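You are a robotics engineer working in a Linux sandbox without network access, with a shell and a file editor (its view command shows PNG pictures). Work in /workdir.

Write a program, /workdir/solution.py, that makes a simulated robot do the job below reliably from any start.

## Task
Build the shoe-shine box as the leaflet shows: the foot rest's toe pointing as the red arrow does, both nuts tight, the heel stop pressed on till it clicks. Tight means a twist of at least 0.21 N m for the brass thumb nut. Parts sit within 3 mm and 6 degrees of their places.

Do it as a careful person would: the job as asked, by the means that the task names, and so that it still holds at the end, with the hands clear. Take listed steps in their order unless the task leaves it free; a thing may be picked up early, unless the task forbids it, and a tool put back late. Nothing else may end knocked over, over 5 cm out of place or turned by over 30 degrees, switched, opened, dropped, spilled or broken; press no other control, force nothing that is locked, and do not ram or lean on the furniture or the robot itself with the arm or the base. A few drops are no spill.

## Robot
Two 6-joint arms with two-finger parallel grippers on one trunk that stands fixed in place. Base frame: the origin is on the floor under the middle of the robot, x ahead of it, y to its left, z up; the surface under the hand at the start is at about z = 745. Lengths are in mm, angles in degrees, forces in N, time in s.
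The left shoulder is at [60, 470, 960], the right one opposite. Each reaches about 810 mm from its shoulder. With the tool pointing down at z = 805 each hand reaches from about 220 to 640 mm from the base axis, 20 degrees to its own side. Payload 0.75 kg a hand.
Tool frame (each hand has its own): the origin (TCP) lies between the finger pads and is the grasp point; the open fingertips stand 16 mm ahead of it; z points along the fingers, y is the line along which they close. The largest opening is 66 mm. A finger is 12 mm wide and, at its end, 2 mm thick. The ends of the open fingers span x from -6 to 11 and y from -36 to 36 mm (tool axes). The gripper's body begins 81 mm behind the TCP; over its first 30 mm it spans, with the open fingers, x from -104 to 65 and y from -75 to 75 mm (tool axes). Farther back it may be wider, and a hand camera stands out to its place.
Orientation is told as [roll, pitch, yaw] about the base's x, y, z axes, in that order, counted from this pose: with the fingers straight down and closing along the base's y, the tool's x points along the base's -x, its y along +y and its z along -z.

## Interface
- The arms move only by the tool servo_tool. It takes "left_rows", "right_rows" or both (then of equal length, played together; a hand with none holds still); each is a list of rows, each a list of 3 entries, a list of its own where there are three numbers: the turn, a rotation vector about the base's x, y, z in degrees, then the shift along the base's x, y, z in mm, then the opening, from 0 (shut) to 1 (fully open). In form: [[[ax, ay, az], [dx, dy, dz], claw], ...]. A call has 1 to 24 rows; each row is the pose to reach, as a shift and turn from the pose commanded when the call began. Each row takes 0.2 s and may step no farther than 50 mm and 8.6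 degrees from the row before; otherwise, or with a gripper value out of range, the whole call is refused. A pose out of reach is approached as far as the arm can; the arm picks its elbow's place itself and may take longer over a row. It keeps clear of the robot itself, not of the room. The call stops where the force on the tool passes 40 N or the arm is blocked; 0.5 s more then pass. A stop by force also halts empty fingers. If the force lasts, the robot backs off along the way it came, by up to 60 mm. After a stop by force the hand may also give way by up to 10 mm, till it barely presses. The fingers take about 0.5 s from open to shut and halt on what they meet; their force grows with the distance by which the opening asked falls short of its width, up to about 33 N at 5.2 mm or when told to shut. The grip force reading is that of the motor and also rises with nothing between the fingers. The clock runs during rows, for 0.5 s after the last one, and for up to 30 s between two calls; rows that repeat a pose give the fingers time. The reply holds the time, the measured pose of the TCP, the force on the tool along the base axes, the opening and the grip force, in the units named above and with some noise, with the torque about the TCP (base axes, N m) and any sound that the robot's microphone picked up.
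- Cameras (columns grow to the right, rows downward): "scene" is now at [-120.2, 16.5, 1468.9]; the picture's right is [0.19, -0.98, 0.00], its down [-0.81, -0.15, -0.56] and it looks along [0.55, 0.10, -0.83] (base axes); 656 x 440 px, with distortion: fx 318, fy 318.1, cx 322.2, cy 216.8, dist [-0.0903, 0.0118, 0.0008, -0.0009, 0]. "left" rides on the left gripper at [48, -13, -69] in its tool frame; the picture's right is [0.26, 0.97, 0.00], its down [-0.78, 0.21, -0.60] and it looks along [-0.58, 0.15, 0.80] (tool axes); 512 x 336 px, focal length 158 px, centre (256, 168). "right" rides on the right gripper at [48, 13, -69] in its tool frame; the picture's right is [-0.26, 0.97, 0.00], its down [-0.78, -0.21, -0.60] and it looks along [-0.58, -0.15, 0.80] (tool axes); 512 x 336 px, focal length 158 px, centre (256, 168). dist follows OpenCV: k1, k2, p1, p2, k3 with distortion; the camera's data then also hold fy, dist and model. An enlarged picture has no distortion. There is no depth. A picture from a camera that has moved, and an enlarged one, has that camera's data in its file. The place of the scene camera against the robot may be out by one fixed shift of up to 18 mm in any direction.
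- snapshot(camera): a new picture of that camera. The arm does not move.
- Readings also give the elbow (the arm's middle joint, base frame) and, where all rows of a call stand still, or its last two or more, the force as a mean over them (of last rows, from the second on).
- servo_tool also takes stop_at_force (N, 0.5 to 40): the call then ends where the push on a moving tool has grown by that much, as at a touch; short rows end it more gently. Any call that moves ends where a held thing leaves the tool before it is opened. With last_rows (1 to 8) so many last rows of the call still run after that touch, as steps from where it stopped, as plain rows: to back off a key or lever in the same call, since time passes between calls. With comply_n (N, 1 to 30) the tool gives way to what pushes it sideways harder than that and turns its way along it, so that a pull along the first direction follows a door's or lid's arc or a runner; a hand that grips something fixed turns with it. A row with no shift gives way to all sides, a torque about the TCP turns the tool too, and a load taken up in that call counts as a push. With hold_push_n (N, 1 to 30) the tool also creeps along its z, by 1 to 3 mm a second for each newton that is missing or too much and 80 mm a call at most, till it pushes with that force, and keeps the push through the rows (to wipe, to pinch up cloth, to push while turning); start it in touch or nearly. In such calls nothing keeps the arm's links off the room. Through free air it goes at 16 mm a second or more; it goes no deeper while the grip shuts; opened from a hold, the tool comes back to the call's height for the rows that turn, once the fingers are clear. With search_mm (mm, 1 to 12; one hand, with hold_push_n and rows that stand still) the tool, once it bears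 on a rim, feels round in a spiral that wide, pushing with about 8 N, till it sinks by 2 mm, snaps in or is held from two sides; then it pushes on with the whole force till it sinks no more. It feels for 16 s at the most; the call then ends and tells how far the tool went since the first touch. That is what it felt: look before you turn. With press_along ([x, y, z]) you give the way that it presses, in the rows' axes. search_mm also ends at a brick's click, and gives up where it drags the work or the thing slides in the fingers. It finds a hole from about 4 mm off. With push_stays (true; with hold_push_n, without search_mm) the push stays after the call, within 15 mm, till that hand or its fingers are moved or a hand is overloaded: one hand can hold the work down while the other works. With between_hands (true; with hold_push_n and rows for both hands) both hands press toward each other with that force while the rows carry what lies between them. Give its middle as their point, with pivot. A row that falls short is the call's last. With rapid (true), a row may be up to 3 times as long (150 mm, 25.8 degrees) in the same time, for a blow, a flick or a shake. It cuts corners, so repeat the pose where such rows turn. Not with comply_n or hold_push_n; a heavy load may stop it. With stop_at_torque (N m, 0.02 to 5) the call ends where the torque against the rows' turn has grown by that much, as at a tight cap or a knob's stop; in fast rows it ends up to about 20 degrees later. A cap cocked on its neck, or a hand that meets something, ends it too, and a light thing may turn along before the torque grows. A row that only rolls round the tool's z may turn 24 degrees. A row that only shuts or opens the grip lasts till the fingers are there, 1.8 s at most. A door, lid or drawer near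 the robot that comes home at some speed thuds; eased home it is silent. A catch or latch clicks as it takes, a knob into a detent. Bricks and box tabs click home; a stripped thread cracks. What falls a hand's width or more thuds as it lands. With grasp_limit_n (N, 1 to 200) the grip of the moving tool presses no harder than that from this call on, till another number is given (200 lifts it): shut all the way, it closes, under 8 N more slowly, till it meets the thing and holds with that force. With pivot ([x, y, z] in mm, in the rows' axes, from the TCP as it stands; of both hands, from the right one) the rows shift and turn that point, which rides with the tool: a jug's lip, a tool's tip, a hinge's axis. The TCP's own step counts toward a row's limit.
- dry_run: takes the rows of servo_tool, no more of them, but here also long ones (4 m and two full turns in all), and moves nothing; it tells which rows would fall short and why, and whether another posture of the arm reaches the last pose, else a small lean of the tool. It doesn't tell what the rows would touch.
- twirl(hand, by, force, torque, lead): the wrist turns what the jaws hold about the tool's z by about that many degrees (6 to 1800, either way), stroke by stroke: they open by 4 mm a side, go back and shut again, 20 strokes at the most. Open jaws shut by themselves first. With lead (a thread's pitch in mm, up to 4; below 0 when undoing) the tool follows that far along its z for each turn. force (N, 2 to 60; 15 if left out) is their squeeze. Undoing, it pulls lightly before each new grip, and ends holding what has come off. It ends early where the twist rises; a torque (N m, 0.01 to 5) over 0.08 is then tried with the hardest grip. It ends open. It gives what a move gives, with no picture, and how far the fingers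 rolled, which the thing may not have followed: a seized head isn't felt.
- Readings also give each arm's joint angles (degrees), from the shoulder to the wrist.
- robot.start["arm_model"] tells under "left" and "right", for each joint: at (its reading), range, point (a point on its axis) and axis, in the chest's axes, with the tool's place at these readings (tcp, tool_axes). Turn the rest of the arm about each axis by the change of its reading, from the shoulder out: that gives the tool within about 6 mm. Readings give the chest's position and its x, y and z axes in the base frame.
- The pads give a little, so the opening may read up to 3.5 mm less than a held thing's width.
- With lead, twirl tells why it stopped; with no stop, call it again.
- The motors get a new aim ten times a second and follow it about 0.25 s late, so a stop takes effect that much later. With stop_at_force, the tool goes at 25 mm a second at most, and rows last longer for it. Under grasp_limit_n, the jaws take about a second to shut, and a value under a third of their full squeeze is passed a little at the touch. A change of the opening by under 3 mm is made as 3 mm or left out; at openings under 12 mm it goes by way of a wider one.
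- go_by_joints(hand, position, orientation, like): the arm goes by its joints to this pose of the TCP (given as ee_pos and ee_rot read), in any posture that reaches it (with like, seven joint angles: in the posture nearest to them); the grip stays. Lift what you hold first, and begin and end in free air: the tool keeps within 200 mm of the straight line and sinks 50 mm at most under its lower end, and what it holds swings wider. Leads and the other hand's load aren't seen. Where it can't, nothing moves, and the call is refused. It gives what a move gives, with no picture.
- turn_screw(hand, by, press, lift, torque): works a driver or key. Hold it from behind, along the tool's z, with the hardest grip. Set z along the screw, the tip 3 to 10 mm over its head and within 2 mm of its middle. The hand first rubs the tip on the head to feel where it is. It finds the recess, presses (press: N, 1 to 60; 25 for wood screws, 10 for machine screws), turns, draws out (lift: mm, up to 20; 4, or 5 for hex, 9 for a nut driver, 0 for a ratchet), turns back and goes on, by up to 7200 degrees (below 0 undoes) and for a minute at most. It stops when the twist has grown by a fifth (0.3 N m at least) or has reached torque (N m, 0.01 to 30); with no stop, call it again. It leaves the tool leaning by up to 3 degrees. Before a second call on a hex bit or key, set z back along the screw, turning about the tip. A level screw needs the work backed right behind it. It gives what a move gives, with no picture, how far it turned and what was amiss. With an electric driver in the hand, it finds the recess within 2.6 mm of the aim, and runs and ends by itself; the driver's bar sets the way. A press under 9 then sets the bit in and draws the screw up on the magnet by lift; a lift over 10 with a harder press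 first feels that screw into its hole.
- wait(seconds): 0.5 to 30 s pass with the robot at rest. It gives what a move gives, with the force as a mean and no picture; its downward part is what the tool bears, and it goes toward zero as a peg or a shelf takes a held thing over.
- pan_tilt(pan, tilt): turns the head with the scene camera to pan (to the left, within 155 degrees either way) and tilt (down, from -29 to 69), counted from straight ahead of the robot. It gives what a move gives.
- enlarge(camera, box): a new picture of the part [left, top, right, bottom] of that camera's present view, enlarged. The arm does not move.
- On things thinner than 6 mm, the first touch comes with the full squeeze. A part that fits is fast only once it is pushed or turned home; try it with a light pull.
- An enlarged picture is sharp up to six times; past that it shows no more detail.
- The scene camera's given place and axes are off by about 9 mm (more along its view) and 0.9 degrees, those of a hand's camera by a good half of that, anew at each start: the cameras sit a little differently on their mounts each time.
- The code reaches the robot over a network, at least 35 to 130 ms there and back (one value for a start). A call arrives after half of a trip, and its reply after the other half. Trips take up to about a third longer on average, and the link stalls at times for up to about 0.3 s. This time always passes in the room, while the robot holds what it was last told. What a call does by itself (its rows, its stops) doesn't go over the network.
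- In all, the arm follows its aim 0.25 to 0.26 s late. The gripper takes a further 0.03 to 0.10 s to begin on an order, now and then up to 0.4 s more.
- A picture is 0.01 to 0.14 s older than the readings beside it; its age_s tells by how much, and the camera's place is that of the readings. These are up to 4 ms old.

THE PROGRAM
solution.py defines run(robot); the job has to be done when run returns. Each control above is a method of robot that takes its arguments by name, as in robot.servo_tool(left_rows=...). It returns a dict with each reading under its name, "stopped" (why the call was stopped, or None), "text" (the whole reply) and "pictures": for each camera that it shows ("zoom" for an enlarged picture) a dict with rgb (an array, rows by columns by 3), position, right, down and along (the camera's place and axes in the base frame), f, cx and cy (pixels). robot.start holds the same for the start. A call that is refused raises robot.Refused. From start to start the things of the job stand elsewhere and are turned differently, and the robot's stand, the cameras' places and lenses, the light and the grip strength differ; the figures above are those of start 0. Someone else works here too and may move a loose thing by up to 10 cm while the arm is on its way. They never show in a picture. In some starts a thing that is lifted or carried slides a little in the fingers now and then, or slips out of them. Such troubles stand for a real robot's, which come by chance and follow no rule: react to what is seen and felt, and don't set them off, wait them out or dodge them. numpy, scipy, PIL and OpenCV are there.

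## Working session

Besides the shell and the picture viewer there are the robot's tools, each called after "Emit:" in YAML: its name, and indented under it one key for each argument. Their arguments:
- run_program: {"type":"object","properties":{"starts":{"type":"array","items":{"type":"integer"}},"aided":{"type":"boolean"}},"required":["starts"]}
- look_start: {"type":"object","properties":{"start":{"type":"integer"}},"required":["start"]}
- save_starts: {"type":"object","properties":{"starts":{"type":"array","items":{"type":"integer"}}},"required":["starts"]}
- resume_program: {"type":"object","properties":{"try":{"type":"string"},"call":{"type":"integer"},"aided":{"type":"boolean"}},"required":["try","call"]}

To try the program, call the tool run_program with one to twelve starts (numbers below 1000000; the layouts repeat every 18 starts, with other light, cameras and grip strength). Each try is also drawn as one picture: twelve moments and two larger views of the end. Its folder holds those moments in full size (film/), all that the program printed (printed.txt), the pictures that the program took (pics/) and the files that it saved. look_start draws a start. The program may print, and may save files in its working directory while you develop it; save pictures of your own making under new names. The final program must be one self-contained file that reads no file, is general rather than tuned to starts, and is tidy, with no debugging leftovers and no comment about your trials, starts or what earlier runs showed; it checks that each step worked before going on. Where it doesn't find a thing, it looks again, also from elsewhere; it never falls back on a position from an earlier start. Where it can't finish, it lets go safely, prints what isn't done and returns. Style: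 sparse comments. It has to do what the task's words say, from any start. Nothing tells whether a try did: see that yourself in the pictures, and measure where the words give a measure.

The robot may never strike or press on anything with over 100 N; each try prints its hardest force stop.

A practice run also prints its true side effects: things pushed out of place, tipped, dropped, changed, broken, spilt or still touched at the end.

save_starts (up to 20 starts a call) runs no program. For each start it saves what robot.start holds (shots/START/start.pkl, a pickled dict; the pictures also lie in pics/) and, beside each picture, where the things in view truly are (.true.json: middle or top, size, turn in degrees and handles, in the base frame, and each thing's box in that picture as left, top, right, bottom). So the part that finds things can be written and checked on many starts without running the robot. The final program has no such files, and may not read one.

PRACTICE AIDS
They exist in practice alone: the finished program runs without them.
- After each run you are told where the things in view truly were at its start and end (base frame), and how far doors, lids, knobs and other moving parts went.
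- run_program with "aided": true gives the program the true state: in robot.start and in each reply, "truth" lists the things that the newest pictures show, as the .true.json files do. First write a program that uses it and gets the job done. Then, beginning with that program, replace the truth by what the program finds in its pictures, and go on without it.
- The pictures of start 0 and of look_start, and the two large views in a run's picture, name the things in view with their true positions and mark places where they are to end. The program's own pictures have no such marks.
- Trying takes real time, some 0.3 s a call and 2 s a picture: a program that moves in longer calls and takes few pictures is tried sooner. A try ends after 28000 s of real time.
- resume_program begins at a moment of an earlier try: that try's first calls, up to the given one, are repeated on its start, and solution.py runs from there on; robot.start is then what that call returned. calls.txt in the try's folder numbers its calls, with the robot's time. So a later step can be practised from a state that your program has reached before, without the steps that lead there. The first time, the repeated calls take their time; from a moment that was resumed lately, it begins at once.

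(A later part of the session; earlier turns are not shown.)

```bash
cd /workdir; cat src/i_job.py; cat x/tail.py
```

```text
# ---------------------------------------------------------------- the job

SITES = {side: flat(302, 110 * side, TABLE_Z, np.pi / 2) for side in SIGNS}


class Job(Shop):

    def __init__(self, robot):
        super().__init__(robot)
        self.steps, self.site, self.site_pose, self.setbacks = leaflet_steps(), None, EYE, 0

    def undone(self):
        return [step.kind for group in self.steps for step in group if not step.done]

    def open_steps(self, kind=None):
        """What is left of the leaflet's first unfinished step, or of the step for this kind."""
        groups = ([step for step in group if not step.done and kind in (None, step.kind)] for group in self.steps)
        return next((group for group in groups if group), [])

    def staging(self, thing, moves, keep_off=()):
        steps = self.open_steps(thing.kind)
        site = SITES[steps[0].side] @ HALF_TURNS[int(yaw_of(self.floor.world) < 0)]
        floor = self.floor.world if self.site == steps[0].side else site
        keep_off = list(keep_off) + [M for side, M in SITES.items() if side < (self.site or 2)]
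        return staged_move(self.arms, moves, thing, floor, steps, self.present(), self.table, keep_off)

    def shift(self, thing, move):
        """Makes a planned move: to a place in the box or to a spot on the table."""
        if move.arm.held or self.approach(move.arm, thing, move.grasp):
            if not move.arm.held:
                self.pick(move.arm, thing, move.grasp)
            if isinstance(move.target, tuple):
                self.insert(move.arm, *move.target)
            else:
                self.put(move.arm, move.target)

    def clear_away(self, things, keep_off):
        """Takes the first of the things that can be moved off these poses of the floor; tells whether there is one."""
        for thing in things:
            move = self.staging(thing, picks(self.arms, thing, self.present()), keep_off)
            if move:
                self.shift(thing, move)
                return True
        return False

    def make_room(self, parts):
        """Clears away the nearest loose neighbour of parts that can't be taken."""
        room = [flat(*part.world[:2, 3], TABLE_Z, yaw) for part in parts for yaw in (0, np.pi / 2)]
        crowd = [t for t in self.present() if t.kind in KIT and t.parent is None and any(gap(self.floor.model, M, t.model, t.world) < 0 for M in room)]
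        return self.clear_away(sorted(crowd, key=lambda t: min(gap(t.model, t.world, p.model, p.world, 150) for p in parts)), room)

    def bring_floor(self, worker):
        """Carries the box to where the worker reaches it well, after clearing its way."""
        if stretch(worker, self.floor.world) > 550:
            legs, in_way = floor_move(self.arms, worker, self.floor, self.present()) or ([], [])
            if not legs and self.setbacks < 2:
                raise Setback("the box can't be brought within reach")
            if self.clear_away(in_way, [M for poses, _ in legs for M in poses[::2]]):
                return
            if not self.surveyed:
                return self.resurvey()
            for poses, holds in legs:
                self.carry(poses, holds)
            if in_way:
                self.resurvey()
        self.site, self.site_pose = worker.side, self.floor.world

    def place_one(self, steps):
        """Fits the handiest part, or first brings it to a better place."""
        things, floor, fitted = self.present(), self.floor.world, [step.part for group in self.steps for step in group]
        parts = [t for t in things if t.kind == steps[0].kind and t not in fitted]
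        if not parts:
            raise Setback("no %s is to be found" % steps[0].kind)
        parts = [t for t in parts if t.parent is self.floor] or parts
        options = {t: picks(self.arms, t, things) for t in parts}
        direct = [(m, t) for t in parts for m in [direct_move(options[t], t, floor, steps, things)] if m]
        move, thing = min(direct, key=lambda o: o[0].cost, default=(None, None))
        if steps[0].kind not in WALLS and (move is None or move.cost > 1.5):
            for t in [thing] if move else sorted(parts, key=lambda t: options[t][0].cost if options[t] else np.inf):
                staged = self.staging(t, options[t])
                if staged and (move is None or staged.cost + 0.3 < move.cost):
                    return self.shift(t, staged)
        if move:
            return self.shift(thing, move)
        if self.setbacks and self.make_room(parts):
            return
        for thing in parts:
            stroke = rake_move(self.arms, thing, things)
            if stroke:
                return self.rake(thing, stroke)
        if self.setbacks % 2:
            self.lose(parts[0])
        raise Setback("no %s can be taken" % steps[0].kind)

    def as_held(self, arm):
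        return [Move(0, arm, arm.grasp._replace(pose=inv(arm.held.local), cost=0), None)]

    def go_on_with(self, arm):
        """Plans anew for a part that is still in the hand."""
        thing, steps, move = arm.held, self.open_steps(), None
        if thing.kind == steps[0].kind and self.site == steps[0].side:
            move = direct_move(self.as_held(arm), thing, self.floor.world, steps, self.present() if thing.kind not in WALLS else [])
        arm.tries += 1
        if move and arm.tries < 3:
            self.shift(thing, move)
        else:
            self.set_aside(arm)

    def set_aside(self, arm):
        """Sets the held part on a free spot, or back where it was taken."""
        thing, (parent, local) = arm.held, arm.origin
        move = thing.kind not in WALLS and self.staging(thing, self.as_held(arm))
        if move:
            self.put(arm, move.target)
        elif parent is not self.floor:
            self.put(arm, Frame(local, parent).world)
            thing.parent, thing.local = parent, local
        else:
            raise Setback("there is no place for the %s" % thing.kind)

    def advance(self):
        if not self.ready:
            return self.prepare()
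        steps = self.open_steps()
        if shift_between(self.site_pose, self.floor.world, self.floor.model) > 25:
            self.site = None
        for arm in self.arms:
            if arm.held:
                return self.go_on_with(arm)
        if self.site != steps[0].side:
            return self.bring_floor(self.arms[steps[0].side < 0])
        for step in steps:
            if step.part:
                return self.tighten(step) if step.kind == "nut" else self.press_heel(step)
        self.place_one(steps)

    def build(self):
        trouble = False
        for _ in range(160):
            left = len(self.undone())
            if not left or self.setbacks > 8:
                break
            try:
                if trouble and self.ready:
                    self.recover()
                else:
                    self.advance()
                trouble = False
            except Exception as setback:
                print("Setback:", setback)
                self.setbacks, trouble = self.setbacks + 1, True
            if len(self.undone()) < left:
                self.setbacks = 0

    def finish(self):
        for action, arm in itertools.product((self.set_aside, self.lower_and_open), self.arms):
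            with suppress(Setback):
                if arm.held:
                    action(arm)
        for arm in self.arms:
            with suppress(Setback):
                self.park(arm)
        left = Counter(self.undone())
        print("Not done: " + ", ".join("%s (%d)" % item for item in left.items()) if left else "The box is built.")


def run(robot):
    job = Job(robot)
    job.build()
    job.finish()


# ======== DEV TAIL
import os, pickle, time, traceback, sys
np.set_printoptions(precision=2, suppress=True, linewidth=200)
DUMP = True
_U6 = np.array([1, 1, 1, DEG, DEG, DEG])
_S = {'n': 0, 'img': 0, 'depth': 0, 'shop': None, 'quiet': 0, 't': 0}
def log(*a):
    with open('log.txt', 'a') as f: print('%4d' % _S['n'], ' ' * _S['depth'], *a, file=f)
def p6(M): return '[%s]' % ' '.join('%.1f' % v for v in untwist(M) / _U6)
def pf(M): return '(%.1f %.1f %.1f y%.1f t%.1f)' % (*M[:3, 3], yaw_of(M) / DEG, acos(abs(M[2, 2])) / DEG)
class _Robot:
    def __init__(s, r): s.r, s.start, s.Refused = r, r.start, r.Refused
    def __getattr__(s, k):
        f = getattr(s.r, k)
        def g(*a, **kw):
            _S['n'] += 1
            rep = f(*a, **kw)
            with open('replies.txt', 'a') as o: print(_S['n'], k, {x: y for x, y in kw.items() if 'rows' not in x}, rep.get('text'), file=o)
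            if rep.get('stopped'): log('STOPPED', k, rep['stopped'])
            for line in (rep.get('text') or '').split('\n'):
                if any(w in line.lower() for w in ('sound', 'heard', 'click', 'thud')): log('SOUND', line[:150])
            _S['t'] = rep.get('time', _S['t'])
            if rep.get('truth') and rep.get('pictures'): _S['truth'] = rep['truth']
            return rep
        return g
def _draw(v, es):
    o = (255 * (np.clip(v.rgb[:, :, ::-1], 0, 255) / 255) ** .7).astype('u1').copy()
    for e in es:
        if e.view is v and e.count:
            for u, k in zip(e.uv, (e.weight * np.exp(-.5 * (e.offset / 1.3) ** 2)).max(1)):
                cv2.circle(o, tuple(np.round(u * 16).astype(int)), 6, (0, 255, 0) if k > .3 else (0, 0, 255), -1, cv2.LINE_8, 4)
    return o
_fit = fit
def fit(pairs, free, things=(), reach=None, rounds=(6, 4)):
    before = {f: f.local for f in free}
    if DUMP and not _S['quiet'] and len(free) > 1:
        os.makedirs('dump', exist_ok=True); _P(open('dump/%03d.pkl' % (_S['img'] + 1), 'wb')).dump((pairs, free, list(things), reach))
    es, cov = _fit(pairs, free, things, reach, rounds)
    if not _S['quiet']:
        _S['img'] += 1; os.makedirs('ov', exist_ok=True)
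        views = list(dict.fromkeys(v for v, _ in pairs))
        for k, v in enumerate(views): cv2.imwrite('ov/%03d_%d.jpg' % (_S['img'], k), _draw(v, es), [1, 88])
        sh = {}
        for e in es: sh.setdefault(e.thing, []).append(e)
        log('fit#%d' % _S['img'], ' '.join('%s:%.2f/%d' % ((t.kind or 'x')[:4], sum(e.support() for e in x) / max(sum(e.count for e in x), 1), sum(e.count for e in x)) for t, x in list(sh.items()) if sum(e.count for e in x) > 30),
            '|', ' '.join('%s%s' % ((f.kind or 'T')[:4], p6(inv(before[f]) @ f.local)) for f in list(free)[:3]))
    return es, cov
def _hush(f):
    def g(*a, **k):
        _S['quiet'] += 1
        try: return f(*a, **k)
        finally: _S['quiet'] -= 1
    return g
locate = _hush(locate); refit = _hush(refit)
def truth(self, point, *names):
    self.scene_picture(around(point, 60, 30))
    for t in _S.get('truth', []):
        if any(n in t['name'] for n in names): log('TRUE', {k: v for k, v in t.items() if k not in ('box', 'size')})
def _short(x):
    if isinstance(x, Arm): return x.name[0].upper()
    if isinstance(x, Frame): return '%s%s' % (x.kind, pf(x.world))
    if isinstance(x, Grasp): return 'g' + pf(x.pose)
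    if isinstance(x, Step): return x.kind
    if isinstance(x, np.ndarray) and x.shape == (4, 4): return pf(x)
    if isinstance(x, (bool, np.bool_, str, int, type(None))): return str(x)
    if isinstance(x, float): return '%.2f' % x
    return '.'
def _wrap(cls, name):
    f = getattr(cls, name)
    def g(self, *a, **k):
        log(name, *map(_short, a), 't%.0f c%.0f' % (_S['t'], time.process_time())); _S['depth'] += 1
        try:
            r = f(self, *a, **k)
            if isinstance(r, (bool, np.bool_, float)): log('->', _short(r))
            return r
        finally: _S['depth'] -= 1
    setattr(cls, name, g)
for _n in 'calibrate_mounts first_survey calibrate_joints inspect approach pick put insert verify carry bring_floor let_go thread_in seat tighten press_heel recover trace_slip set_aside lose reset search resurvey rake make_room go_on_with park centre_on twist_home reach_to_touch'.split():
    if hasattr(Job, _n): _wrap(Job, _n)
_print = print
def print(*a, **k):
    _print(*a, **k)
    if 'file' not in k: log('PRINT', *a)
    if a and isinstance(a[0], str) and a[0] == 'Setback:':
        if not isinstance(a[1], Setback): log(traceback.format_exc())
        _S['sb'] = _S.get('sb', 0) + 1
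        if _S['sb'] >= globals().get('MOST_SETBACKS', 14): raise KeyboardInterrupt
_straight = Rig.straight
def _straight2(self, arm, M, *a, **k):
    _straight(self, arm, M, *a, **k)
    W = arm.tool.world; P = np.eye(4) if arm.held is None else arm.held.local
    log('  mv', 'miss', (W @ P)[:3, 3] - (M @ P)[:3, 3], rotvec(W[:3, :3] @ M[:3, :3].T) / DEG, 'F', arm.force, 'w', arm.width)
Rig.straight = _straight2
def _after(name):
    f = getattr(Rig, name)
    def g(self, arm, *a, **k):
        f(self, arm, *a, **k); log('  ' + name, arm.name[0], '%.0f' % (a[0] / DEG if name == 'roll' else a[1][-1]), 'twist %.2f' % arm.twist, 'F', arm.force, self.other(arm).force, 'w', arm.width, pf(inv(self.floor.world) @ arm.tool.world @ pose(TIP, DOWN)))
    setattr(Rig, name, g)
_after('roll'); _after('lean')
_send = Rig.send
def _send2(self, aims, **k):
    d = {a.name: dict(n=_S['n'] + 1, aim0=a.aim.copy(), r0=a.reading.copy(), track=np.array(t), slack=a.slack.copy(), play=a.play.copy(), off=a.offsets.copy(), held=a.held and a.held.kind, opening=a.opening, k=k) for a, t in aims.items()}
    try: _send(self, aims, **k)
    finally:
        for a in aims: d[a.name].update(r1=a.reading.copy(), F=a.force, w=a.width)
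        with open('moves.pkl', 'ab') as f: pickle.dump(d, f)
Rig.send = _send2
_align = Shop.align
def _align2(self, arm, goal, *a, **k):
    r = _align(self, arm, goal, *a, **k); log('  off', p6(inv(goal) @ inv(self.floor.world) @ arm.held.world)); return r
Shop.align = _align2
_verify = Job.verify
def _verify2(self, arm, thing, step, M):
    sight = self.sight
    def spy(*a, **k):
        r = sight(*a, **k); C = pose(thing.model.centre); log('  PLACED', thing.kind, p6(inv(M @ C) @ thing.local @ C), '%.2f' % r[thing]); return r
    self.sight = spy
    try: _verify(self, arm, thing, step, M)
    finally: del self.sight
    if step.part is None: log('  NOT ACCEPTED')
Job.verify = _verify2
class _P(pickle.Pickler):
    def persistent_id(s, o):
        if isinstance(o, Model): return ('m', ([k for k, m in {**MODELS, 'BODY': BODY, 'LINK': LINK, 'PLATE': BASE_PLATE.model}.items() if m is o] or [round(2 * o.solids[1][:, 1].min())])[0])
        if isinstance(o, np.ndarray) and o.ndim == 3 and o.size > 1e5: return ('i', cv2.imencode('.jpg', o.round().astype('u1'), [1, 98, cv2.IMWRITE_JPEG_SAMPLING_FACTOR, cv2.IMWRITE_JPEG_SAMPLING_FACTOR_444])[1].tobytes())
        if o is EYE: return ('c', 'EYE')
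        if isinstance(o, _Robot): return ('r', 0)
        if isinstance(o, type) and globals().get(o.__name__) is o and o.__name__ in ('View', 'Frame', 'Arm', 'Job', 'Grasp', 'Step', 'Move', 'Gate'): return ('c', o.__name__)
    def reducer_override(s, o):
        if type(o) in (View, Frame, Arm, Job, Step): return object.__new__, (type(o),), o.__dict__
        if type(o) in (Grasp, Gate, Move): return type(o), tuple(o)
        return NotImplemented
def load_state(path, robot=None):
    u = pickle.Unpickler(open(path, 'rb'))
    class U(pickle.Unpickler):
        def persistent_load(s, i): return cv2.imdecode(np.frombuffer(i[1], 'u1'), 1).astype('f4') if i[0] == 'i' else ({**MODELS, 'BODY': BODY, 'LINK': LINK, 'PLATE': BASE_PLATE.model}.get(i[1]) or blind_fingers(i[1])) if i[0] == 'm' else robot if i[0] == 'r' else globals()[i[1]]
    return U(open(path, 'rb')).load()
def _checkpoint(self, extra=None):
    os.makedirs('ck', exist_ok=True); rep = self.reply; self.reply = {k: v for k, v in rep.items() if k != 'pictures'}
    _P(open('ck/%d.pkl' % _S['n'], 'wb')).dump((self, _S['n'], extra or _S.get('extra'))); self.reply = rep; log('CK')
_advance = Job.advance
def _advance2(self):
    if self.ready: _checkpoint(self)
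    return _advance(self)
Job.advance = _advance2
def run(robot):
    r = _Robot(robot); _S['t'] = 0
    try:
        if RESUME:
            shop, _S['n'], extra = min((load_state('/workdir/' + p, r) for p in RESUME.split(',')), key=lambda s: abs(s[0].reply['time'] - robot.start.get('time', 0)))
            for k, v in dict(clicked=False, ready=True, surveyed=False, shunned=[], site_pose=shop.floor.world, setbacks=0).items(): shop.__dict__.setdefault(k, v)
            for a in shop.arms: a.__dict__.setdefault('adrift', False); a.__dict__.setdefault('target', None)
            for g, g2 in zip(shop.steps, leaflet_steps()):
                for s, s2 in zip(g, g2): s.proud = s2.proud; s.__dict__.setdefault('done', s.part is not None)
            if 'left_ee_pos' in robot.start: shop.take(robot.start)
            _S['shop'] = shop
            if 'experiment' in globals(): return experiment(shop, extra)
        else: shop = _S['shop'] = Job(r)
        shop.build(); shop.finish()
    except (Exception, KeyboardInterrupt) as e:
        log(traceback.format_exc()); print('EXC', repr(e))
    _print('placed', sum(s.done for g in _S['shop'].steps for s in g), 'of 18')
    log('END t%.0f c%.0f' % (_S['t'], time.process_time()))
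```

```bash
cd /workdir; cat src/g_sight.py; cat src/b_parts.py
```

```text
# ---------------------------------------------------------------- knowing where things are

OFFSET_SPREAD = np.array([0.9, 0.5, 0.7, 2.3, 1.6, 2.2]) * DEG
TOOL_SPREAD = spread(1.5, 0.4)


def around(point, radius, height=0.0):
    return np.asarray(point) + np.array([(a * radius, b * radius, z) for a, b in CORNERS for z in (0, height)])


def outline(thing, margin=0.0):
    return apply(thing.world, box(*zip(thing.model.low - margin, thing.model.high + margin), 0)[0])


def shift_between(A, B, model):
    return norm(apply(A, model.body) - apply(B, model.body), axis=1).max()


class Bench(Rig):
    """The robot with its knowledge of the table."""

    def __init__(self, robot):
        super().__init__(robot)
        self.floor, self.leaflet, self.rack = (Frame(EYE, kind=k) for k in ("floor", "leaflet", "rack"))
        self.things, self.lost, self.shunned, self.table, self.looks = [], [], [], None, Counter()
        self.ready = self.surveyed = False

    def present(self):
        return [t for t in self.things if not set(t.chain()) & set(self.lost)]

    def lose(self, thing):
        """The next survey looks for the thing, and elsewhere than where it was thought to be."""
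        thing.attach(None)
        self.lost.append(thing)
        self.shunned.append(thing.world)

    def obstacles(self, arm):
        return [t for t in self.present() if t is not arm.held] + self.other(arm).solids()

    def travel(self, arm, M, alone=True):
        """Goes to a pose by a free way; when working alone, the other arm makes room if it has to."""
        goal, other = arm.ik(M, True), self.other(arm)
        if goal is None:
            raise Setback("the %s arm doesn't reach" % arm.name)
        path = arm.route(goal, self.obstacles(arm))
        if alone and (path is None or apart((arm, other), (goal, other.q)) < 45):
            self.park(other)
            path = arm.route(goal, self.obstacles(arm))
        self.follow(arm, path)
        if arm.adrift:
            self.reset(arm)
        arm.bias = EYE
        arm.read(self.reply)

    def park(self, arm):
        M = pose((200, 700 * arm.side, 1060), rot_z(59 * DEG * arm.side) @ DOWN)
        if norm(arm.tool.world[:3, 3] - M[:3, 3]) > 60:
            self.travel(arm, M, False)

    def sweep_both(self, x, y, z, yaw):
        goals = [arm.ik(pose((x, y * arm.side, z), rot_z(yaw * DEG * arm.side) @ DOWN)) for arm in self.arms]
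        n = max(len(arm.sweep(arm.q, q)) for arm, q in zip(self.arms, goals))
        starts = [arm.reading for arm in self.arms]
        self.send({arm: arm.aims([*np.linspace(arm.q, q, n + 1)[1:], q]) for arm, q in zip(self.arms, goals)})
        for arm, start in zip(self.arms, starts):
            arm.learn(start)

    @staticmethod
    def overlook(arm, point, distance, pitch, swing=0, roll=0, off=17):
        """A tool pose whose camera sees the point from this far, `pitch` degrees off the plumb."""
        R = rot_z(heading(arm, point) + swing * DEG) @ rot_y(-pitch * DEG) @ DOWN @ rot_z(roll * DEG) @ rot_y(off * DEG)
        return pose(point - R @ (arm.mount[:3, 3] + distance * rot_y(-off * DEG)[:, 2]), R)

    def viewpoints(self, arm, point, distance, lowest):
        """Free poses above `lowest` that show the point, the steepest first."""
        obstacles = self.obstacles(arm)
        for pitch, farther in itertools.product(range(10, 75, 10), (1, 1.25)):
            M = self.overlook(arm, point, distance * farther, pitch)
            q = arm.ik(M)
            if q is not None and M[2, 3] > lowest and q[2] > 22 * DEG and arm.clearance(q, 66, obstacles) > 25:
                yield M

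    def calibrate_mounts(self):
        """Places each hand camera against its own fingers."""
        self.sweep_both(280, 520, 1020, -20)
        cameras, pairs = {arm: Frame(arm.mount, arm.tool) for arm in self.arms}, {arm: [] for arm in self.arms}
        for opening in (26, 46, 66):
            for arm in self.arms:
                arm.opening = opening
            self.send({arm: [arm.aim] * 3 for arm in self.arms})
            for arm in self.arms:
                picture = self.enlarge(arm.name, np.array([[96, 90], [416, 300]]), HAND_SIZE)
                pairs[arm].append((View(picture, cameras[arm]), Frame(EYE, arm.tool, fingers(arm.width, FINGER))))
        for arm, camera in cameras.items():
            fit(pairs[arm], {camera: spread(3.5, 0.6)}, reach=50, rounds=(14,))
            fit(pairs[arm], {camera: spread(2, 0.3)}, reach=14)
            arm.mount = camera.local

    def table_view(self):
        boxes = [box(x, y, (TABLE_Z, 830), 0)[0] for x in ((230, 540), (500, 860)) for y in ((-600, -170), (-200, 250), (220, 680))]
        return self.scene_view(mosaic([self.scene_picture(b) for b in boxes]))

    def first_survey(self):
        self.sweep_both(200, 700, 1060, 59)
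        self.robot.pan_tilt(pan=(0, 8, -8)[self.looks[self.head] % 3], tilt=48)
        self.looks[self.head] += 1
        self.lens = self.robot.snapshot(camera="scene")["pictures"]["scene"]
        axes = Rotation.from_matrix(np.c_[self.lens["right"], self.lens["down"], self.lens["along"]]).as_matrix()
        self.head.local = pose(self.lens["position"], axes)
        view, floor, leaflet, rack = self.table_view(), self.floor, self.leaflet, self.rack
        view.cloth = self.cloth = cloth_tone(view)
        floor.local = next(Survey(view).poses(floor, [], 1), EYE)
        if floor.local is EYE:
            raise Setback("the floor of the box is not in sight")
        fit([(view, floor)], {self.head: spread((9, 9, 14), 0.7), floor: loose(floor, 6, 4)}, [], 25, (8, 5, 4))
        floor.local = by_arrow(floor, [view])
        survey = Survey(view)
        leaflet.local = survey.leaflet()
        fit([(view, leaflet)], {leaflet: loose(leaflet, 12, 1.5)}, [], 30, (6,))
        self.things = [floor, leaflet, rack] + [Frame(flat(x, 0, 6, np.pi / 2), rack, kind=kind) for x, kind in RACK_SLOTS]
        self.lost = locate([rack], self.things, survey)
        known = self.present()
        fit([(view, t) for t in known], {self.head: spread(3, 0.3), **{t: loose(t, 2, 1) for t in known if not t.parent}}, known)
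        parts = [Frame(EYE, kind=kind) for kind, count in KIT.items() for _ in range(count)]
        self.things += parts
        self.table = survey.table
        self.lost = locate(self.lost + parts, self.things, Survey(view, self.table))

    def floor_sightings(self, arm):
        """Views of the floor from unlike postures, each with the joint readings."""
        centre, sightings = apply(self.floor.world, (0, 0, 21)), []
        for swing, roll, pitch in ((0, 0, 35), (-25, 60, 50), (25, 130, 25), (0, 0, 60), (25, -60, 45), (-25, -130, 30)):
            for more, distance in itertools.product((0, 8, -8, 16, 24), (340, 300, 400)):
                M = self.overlook(arm, centre, distance, pitch + more, swing, roll)
                q = arm.ik(M)
                if q is not None and arm.strain(q) < 2.5 and M[2, 3] > 950 and arm.clearance(q, 66, self.obstacles(arm), None, 60) > 55:
                    self.follow(arm, arm.sweep(arm.q, q))
                    view = self.hand_view(arm, around(centre, 180))
                    view.frame.parent = view.blockers[0].parent = Frame(arm.tool.world)
                    sightings.append((arm, arm.reading, view))
                    break
        self.follow(arm, arm.sweep(arm.q, arm.ik(pose((200, 700 * arm.side, 1060), rot_z(59 * DEG * arm.side) @ DOWN))))
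        arm.cloth = np.median([cloth_tone(view) for _, _, view in sightings], axis=0)
        return sightings

    def calibrate_joints(self):
        """Finds the joint offsets with which both arms see the floor in one place, and moves the survey there."""
        floor, things = self.floor, self.present()
        sightings = [s for arm in self.arms for s in self.floor_sightings(arm)]
        for doubt, reach in ((1, 45), (0.3, 16), (0.1, None)):
            seen = []
            for arm, reading, view in sightings:
                tool, J = view.frame.parent, arm.jacobian(reading) * OFFSET_SPREAD
                tool.local, view.cloth = arm.fk(reading + arm.offsets), arm.cloth
                cov = doubt ** 2 * (J @ J.T + np.diag(spread(6, 0.5) ** 2)) + np.diag(TOOL_SPREAD ** 2)
                if fit([(view, floor)], {tool: cov}, things, reach, (8, 5))[0][0].share() > 0.4:
                    seen.append((arm, reading, tool.local))
            if min(sum(s[0] is arm for s in seen) for arm in self.arms) < 2:
                raise Setback("the hand cameras don't find the floor of the box")

            def misses(x):
                offsets = {arm: x[6 * k:6 * k + 6] * OFFSET_SPREAD for k, arm in enumerate(self.arms)}
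                G = floor.world @ flat(10 * x[12], 10 * x[13], 0, x[14] * DEG) @ inv(floor.world)
                r = [untwist(inv(arm.fk(reading + offsets[arm])) @ G @ M) / spread(0.9, 0.25) for arm, reading, M in seen]
                return np.concatenate([x] + [v / (1 + v @ v / 25) ** 0.25 for v in r]), offsets, G

            _, offsets, G = misses(least_squares(lambda x: misses(x)[0], np.zeros(15)).x)
            for frame in [self.head] + [t for t in self.things if not t.parent]:
                frame.local = G @ frame.local
            self.table = (self.table @ G[:2, :2].T + G[:2, 3]).astype(np.float32)
            for arm in self.arms:
                arm.offsets = offsets[arm]
                arm.read(self.reply)
        floor.local = by_arrow(floor, [view for _, _, view in sightings])

    def prepare(self):
        for arm in self.arms:
            self.reset(arm)
        self.calibrate_mounts()
        self.first_survey()
        self.calibrate_joints()
        before = self.floor.world
        self.resurvey()
        if shift_between(before, self.floor.world, self.floor.model) > 8:
            raise Setback("the floor of the box moved while the arms were calibrated on it")
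        self.ready = True

    def resurvey(self):
        """Checks the things on the table against a new view from above, and looks for those that are gone."""
        for arm in self.arms:
            self.park(arm)
        view = self.table_view()
        for thing in [t for t in self.present() if t.parent is None and t is not self.leaflet]:
            before = thing.local
            if colour_share(view, thing, self.present())[1] > 0.35:
                if judge(thing, self.present(), [view], 8) < (0.55 if thing.kind in LONG else 0.4):
                    self.lost.append(thing)
                if shift_between(before, thing.local, thing.model) < 5:
                    thing.local = before
        if self.lost:
            self.lost = locate(self.lost, self.things, Survey(view, self.table), self.shunned)
        self.shunned, self.surveyed = [], True
        self.search()

    def search(self):
        """Looks over the table with the hand cameras until nothing is lost."""
        points = [np.array([x, y, TABLE_Z]) for x in (310, 520, 730) for y in range(-450, 700, 220)]
        while self.lost and points:
            last = (self.rack if self.lost[0].local is EYE else self.lost[0]).world[:3, 3]
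            point = points.pop(np.argmin(norm(points - last, axis=1)))
            arm = self.arms[int(point[1] < 0)]
            M = None if arm.held else next(self.viewpoints(arm, point, 320, 930), None)
            if M is not None:
                self.travel(arm, M)
                self.lost = locate(self.lost, self.things, Survey(self.hand_view(arm, around(point, 160, 80)), self.table))

    def sight(self, arm, views, subjects, free, reach=None):
        """Fits the free frames and the arm's tool to the views; returns how well each subject fits, with what it carries."""
        things = self.present()
        subjects = [t for t in things if set(subjects) & set(t.chain())]
        arm.tool.local = arm.fk(arm.q)
        free = {arm.tool: TOOL_SPREAD, **free, **{v.frame.chain()[-1]: spread(1, 0.15) for v in views if v.frame.parent is not arm.tool}}
        edges, _ = fit([(v, t) for v in views for t in subjects], free, things, reach)
        arm.bias = inv(arm.fk(arm.q)) @ arm.tool.local
        return {t: pooled([e for e in edges if t in e.thing.chain()]) for t in subjects}

    def sight_box(self, arm, views, free, doubt=(2, 0.7), reach=16, least=0.24):
        floor = self.floor
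        shares = self.sight(arm, views, [floor, *free], {**free, floor: loose(floor, *doubt, 0.05, 0.02)}, reach)
        if shares[floor] < least:
            raise Setback("the box is not where it was")
        return shares

    def inspect(self, arm, thing):
        """Refits a resting thing from the hand camera; tells whether it is still about where it was."""
        base, before, kept = thing.parent or thing, thing.world, {t: t.local for t in thing.chain()}
        view = self.hand_view(arm, outline(thing, 14))
        reach = int(min(10 * view.f / norm(view.frame.world[:3, 3] - apply(before, thing.model.centre)), 50))
        refit(base, self.present(), view, reach)
        free = {base: loose(base, 3, 3, *leeway(base))}
        if thing is not base:
            free[thing] = spread((6, 0.4, 0.1), (1.5, 0.1, 0.4)) if base is self.rack else spread(1.5, 2)
        share = self.sight(arm, [view], [base], free, 10)[thing]
        least = 0.2 if thing.kind in WALLS else max(0.45 - 0.05 * self.looks[thing], 0.35)
        self.looks[thing] += 1
        if share > least and colour_share(view, thing, self.present())[0] > 0.45:
            return shift_between(before, thing.world, thing.model) < 9 and (norm(arm.bias[:3, 3]) < 5 or self.looks[thing] > 2)
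        for frame, local in kept.items():
            frame.local = local
        arm.bias = EYE
        arm.read(self.reply)
        if thing is base:
            view = self.hand_view(arm, around(before[:3, 3], 130 + thing.model.radius, 60))
            if not locate([thing], self.present(), Survey(view, self.table)):
                return False
        if thing is base or self.looks[thing] > 2:
            self.lose(thing)
        raise Setback("the %s is not where it was" % thing.kind)


# ---------------------------------------------------------------- the kit (origin: middle of the underside)

CLOTH, PINE, WALNUT, RED, BRASS, BLACK, STEEL, HOLE, BIRCH, PAPER, FINGER, ROBOT = range(12)
SIGNS = (-1, 1)
CORNERS = ((1, 1), (-1, 1), (-1, -1), (1, -1))
SOLE = [(-94.5, 11), (-93.6, 15), (-91.5, 18.4), (-88.5, 20.4), (-84.5, 21.5), (38, 29.2), (45, 29.1), (52, 28),
        (89.5, 18.2), (94, 16.4), (97.2, 13.1), (99, 9.4), (99.5, 5.4)]


def peg(x, y, diameter, z0, z1):
    r = diameter / 2
    return lathe(x, y, [(r, z0), (r, z1 - 2.2), (r - 1, z1)], PINE)


def board(length, height, material, bevels=1):
    """A 6 mm board that is bevelled along its lower edge, or along both."""
    profile = [(1.6, 0), (3, 3.4)] + ([(3, height - 3.4), (1.6, height)] if bevels == 2 else [(3, height)])
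    return np.array([(a * length / 2, b * y, z) for a, b in CORNERS for y, z in profile]), material


MODELS = {
    "floor": Model(slab(rounded(280, 190, 8), 3, 21, PINE), box(200, 120, (0, 3), HOLE),
                   slab([(40.7, -94.9), (40.7, -77.5), (60, -86.2)], 20.9, 21.02, STEEL),
                   *[box((112 * a - 8.2, 112 * a + 8.2), (66 * b - 8.2, 66 * b + 8.2), (20.9, 21.02), HOLE) for a, b in CORNERS],
                   *[lathe(112 * a, 0, [(2.9, 21), (2.9, 141.8), (2.1, 143)], STEEL, 16) for a in SIGNS]),
    "post": Model(box(15.6, 15.6, (0, 14), WALNUT), box((-14, 3.9), (-14, 3.9), (14, 98), WALNUT),
                  box((-7, 14), (-7, 14), (14, 98), WALNUT), box((11.1, 14), (-14, -7), (14, 98), WALNUT),
                  box((-14, -7), (11.1, 14), (14, 98), WALNUT), peg(0, 0, 8, 98, 110)),
    "side wall": Model(board(209, 37, RED), box((-104.5, -3.6), 6, (37, 55), RED), box((3.6, 104.5), 6, (37, 55), RED)),
    "end wall": Model(board(117, 83, RED, 2)),
    "divider": Model(board(139.6, 37, PINE), box(163, 6, (37, 55), PINE)),
    "rail": Model(slab(rounded(28, 160, 3.5), 0, 14, WALNUT), disc(0, 0, 6.7, 14, HOLE),
                  *[disc(0, 66 * a, 8.5, 14, HOLE) for a in SIGNS]),
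    "bridge": Model(slab(rounded(256, 40, 6.5), 0, 14, PINE), *[disc(112 * a, 0, 6.9, 14, HOLE) for a in SIGNS],
                    *[peg(45 * a, 0, 10, 14, 25) for a in SIGNS]),
    "nut": Model(lathe(0, 0, [(9.5, 0), (9.5, 6)], BRASS), lathe(0, 0, [(14.7, 6), (14.7, 15), (13.7, 16)], BRASS),
                 disc(0, 0, 6.4, 16, HOLE)),
    "pillar": Model(lathe(0, 0, [(14, 0), (14, 11), (11, 16.6)], WALNUT), lathe(0, 0, [(11, 16.6), (14, 22), (14, 34)], WALNUT),
                    peg(0, 0, 10, 34, 45)),
    "foot rest": Model(slab(SOLE + [(x, -y) for x, y in SOLE], 0, 13, PINE), *[disc(45 * a, 0, 10.5, 13, HOLE) for a in SIGNS],
                       *[lathe(-77, 10 * a, [(2.5, 13), (2.5, 22)], STEEL, 16) for a in SIGNS],
                       *[box((x - 3, x + 3), 33.4, (12.9, 13.02), STEEL) for x in (-22.3, -10.3, 1.7, 13.7, 25.7, 61.7, 73.7)]),
    "heel stop": Model(slab(rounded(17.8, 37.6, 4.5), 0, 16.5, BLACK)),
    "rack": Model(box((-115, 178), 224, (0, 6), BIRCH), box((127, 178), 224, (6, 21), BIRCH),
                  *[box((x + 8 * a - 4.5, x + 8 * a + 4.5), 90, (6, 20), BIRCH) for x in (-94, -47, 0, 47, 94) for a in SIGNS]),
    "leaflet": Model((np.array([(x, y, z) for x, z in ((0, 0), (140, 252), (150, 0)) for y in (-211, 211)], float), PAPER)),
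}
KIT = {"bridge": 1, "foot rest": 1, "rail": 2, "post": 4, "pillar": 2, "nut": 2, "heel stop": 1}
HALF_TURNS = [flat(0, 0), flat(0, 0, 0, np.pi)]
QUARTER_TURNS = [flat(0, 0, 0, k * np.pi / 2) for k in range(4)]
ROUND, LONG = ("nut", "pillar"), ("rail", "bridge", "foot rest")
RESTS = {"post": [rot_y(a * DEG) for a in (0, 90, 76, 104)], "pillar": [rot_y(0), rot_y(np.pi / 2)]}
RACK_SLOTS = ((-94, "divider"), (-47, "side wall"), (0, "side wall"), (47, "end wall"), (94, "end wall"))

# Per material: mean tone, its scatter, and how the hues go with each other and with brightness.
TONES = np.array([
    (.01, .00, 4.68, .025, .02, .30, .30, .04, .03), (.36, -.27, 4.89, .03, .045, .36, -.42, -.10, .16),
    (.42, -.17, 3.95, .04, .06, .65, -.77, -.11, .16), (1.06, -.05, 3.79, .10, .045, .30, 1.03, -.08, .12),
    (.24, -.61, 4.81, .05, .21, .51, -.29, -.11, .45), (.12, .08, 3.71, .025, .025, .39, .07, .03, .04),
    (.25, -.12, 4.80, .08, .14, .45, -.50, .00, .00), (.44, -.39, 3.60, .15, .25, .60, -.50, .00, .00),
    (.29, -.19, 4.50, .025, .035, .38, -.34, -.07, .05), (.15, .03, 5.10, .022, .03, .25, .00, .00, .00),
    (.13, .05, 3.83, .03, .03, .49, .00, .02, .02), (.13, .05, 3.83, .03, .03, .49, .00, .02, .02)])
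TONE_MEAN = TONES[:, :3]
TONE_ROOT = np.array([np.array([[1, -a, a * c - b], [0, 1, -c], [0, 0, 1]]) / t[3:6, None] for t in TONES for a, b, c in [t[6:]]])

FINGER_TIP = [(-1.45, 0, 16), (8.75, 0, 16), (-1.45, 1, 16), (8.75, 1, 16),
              (-17.25, 4.2, -30), (17.15, 5.1, -30), (-15.25, 21.8, -30), (17.15, 23.8, -30)]
FINGER_BASE = [(x, y, z) for x, z in ((-17, -28), (17.5, -28), (-29, -58), (26, -42), (26, -58)) for y in (5, 27)]


def fingers(width, material):
    solids = [(FINGER_TIP, material), (FINGER_BASE, ROBOT)]
    return Model(*[((np.array(p) + [0, width / 2, 0]) * [1, s, 1], m) for p, m in solids for s in SIGNS],
                 step=1.0 if material == FINGER else 4.0)
```

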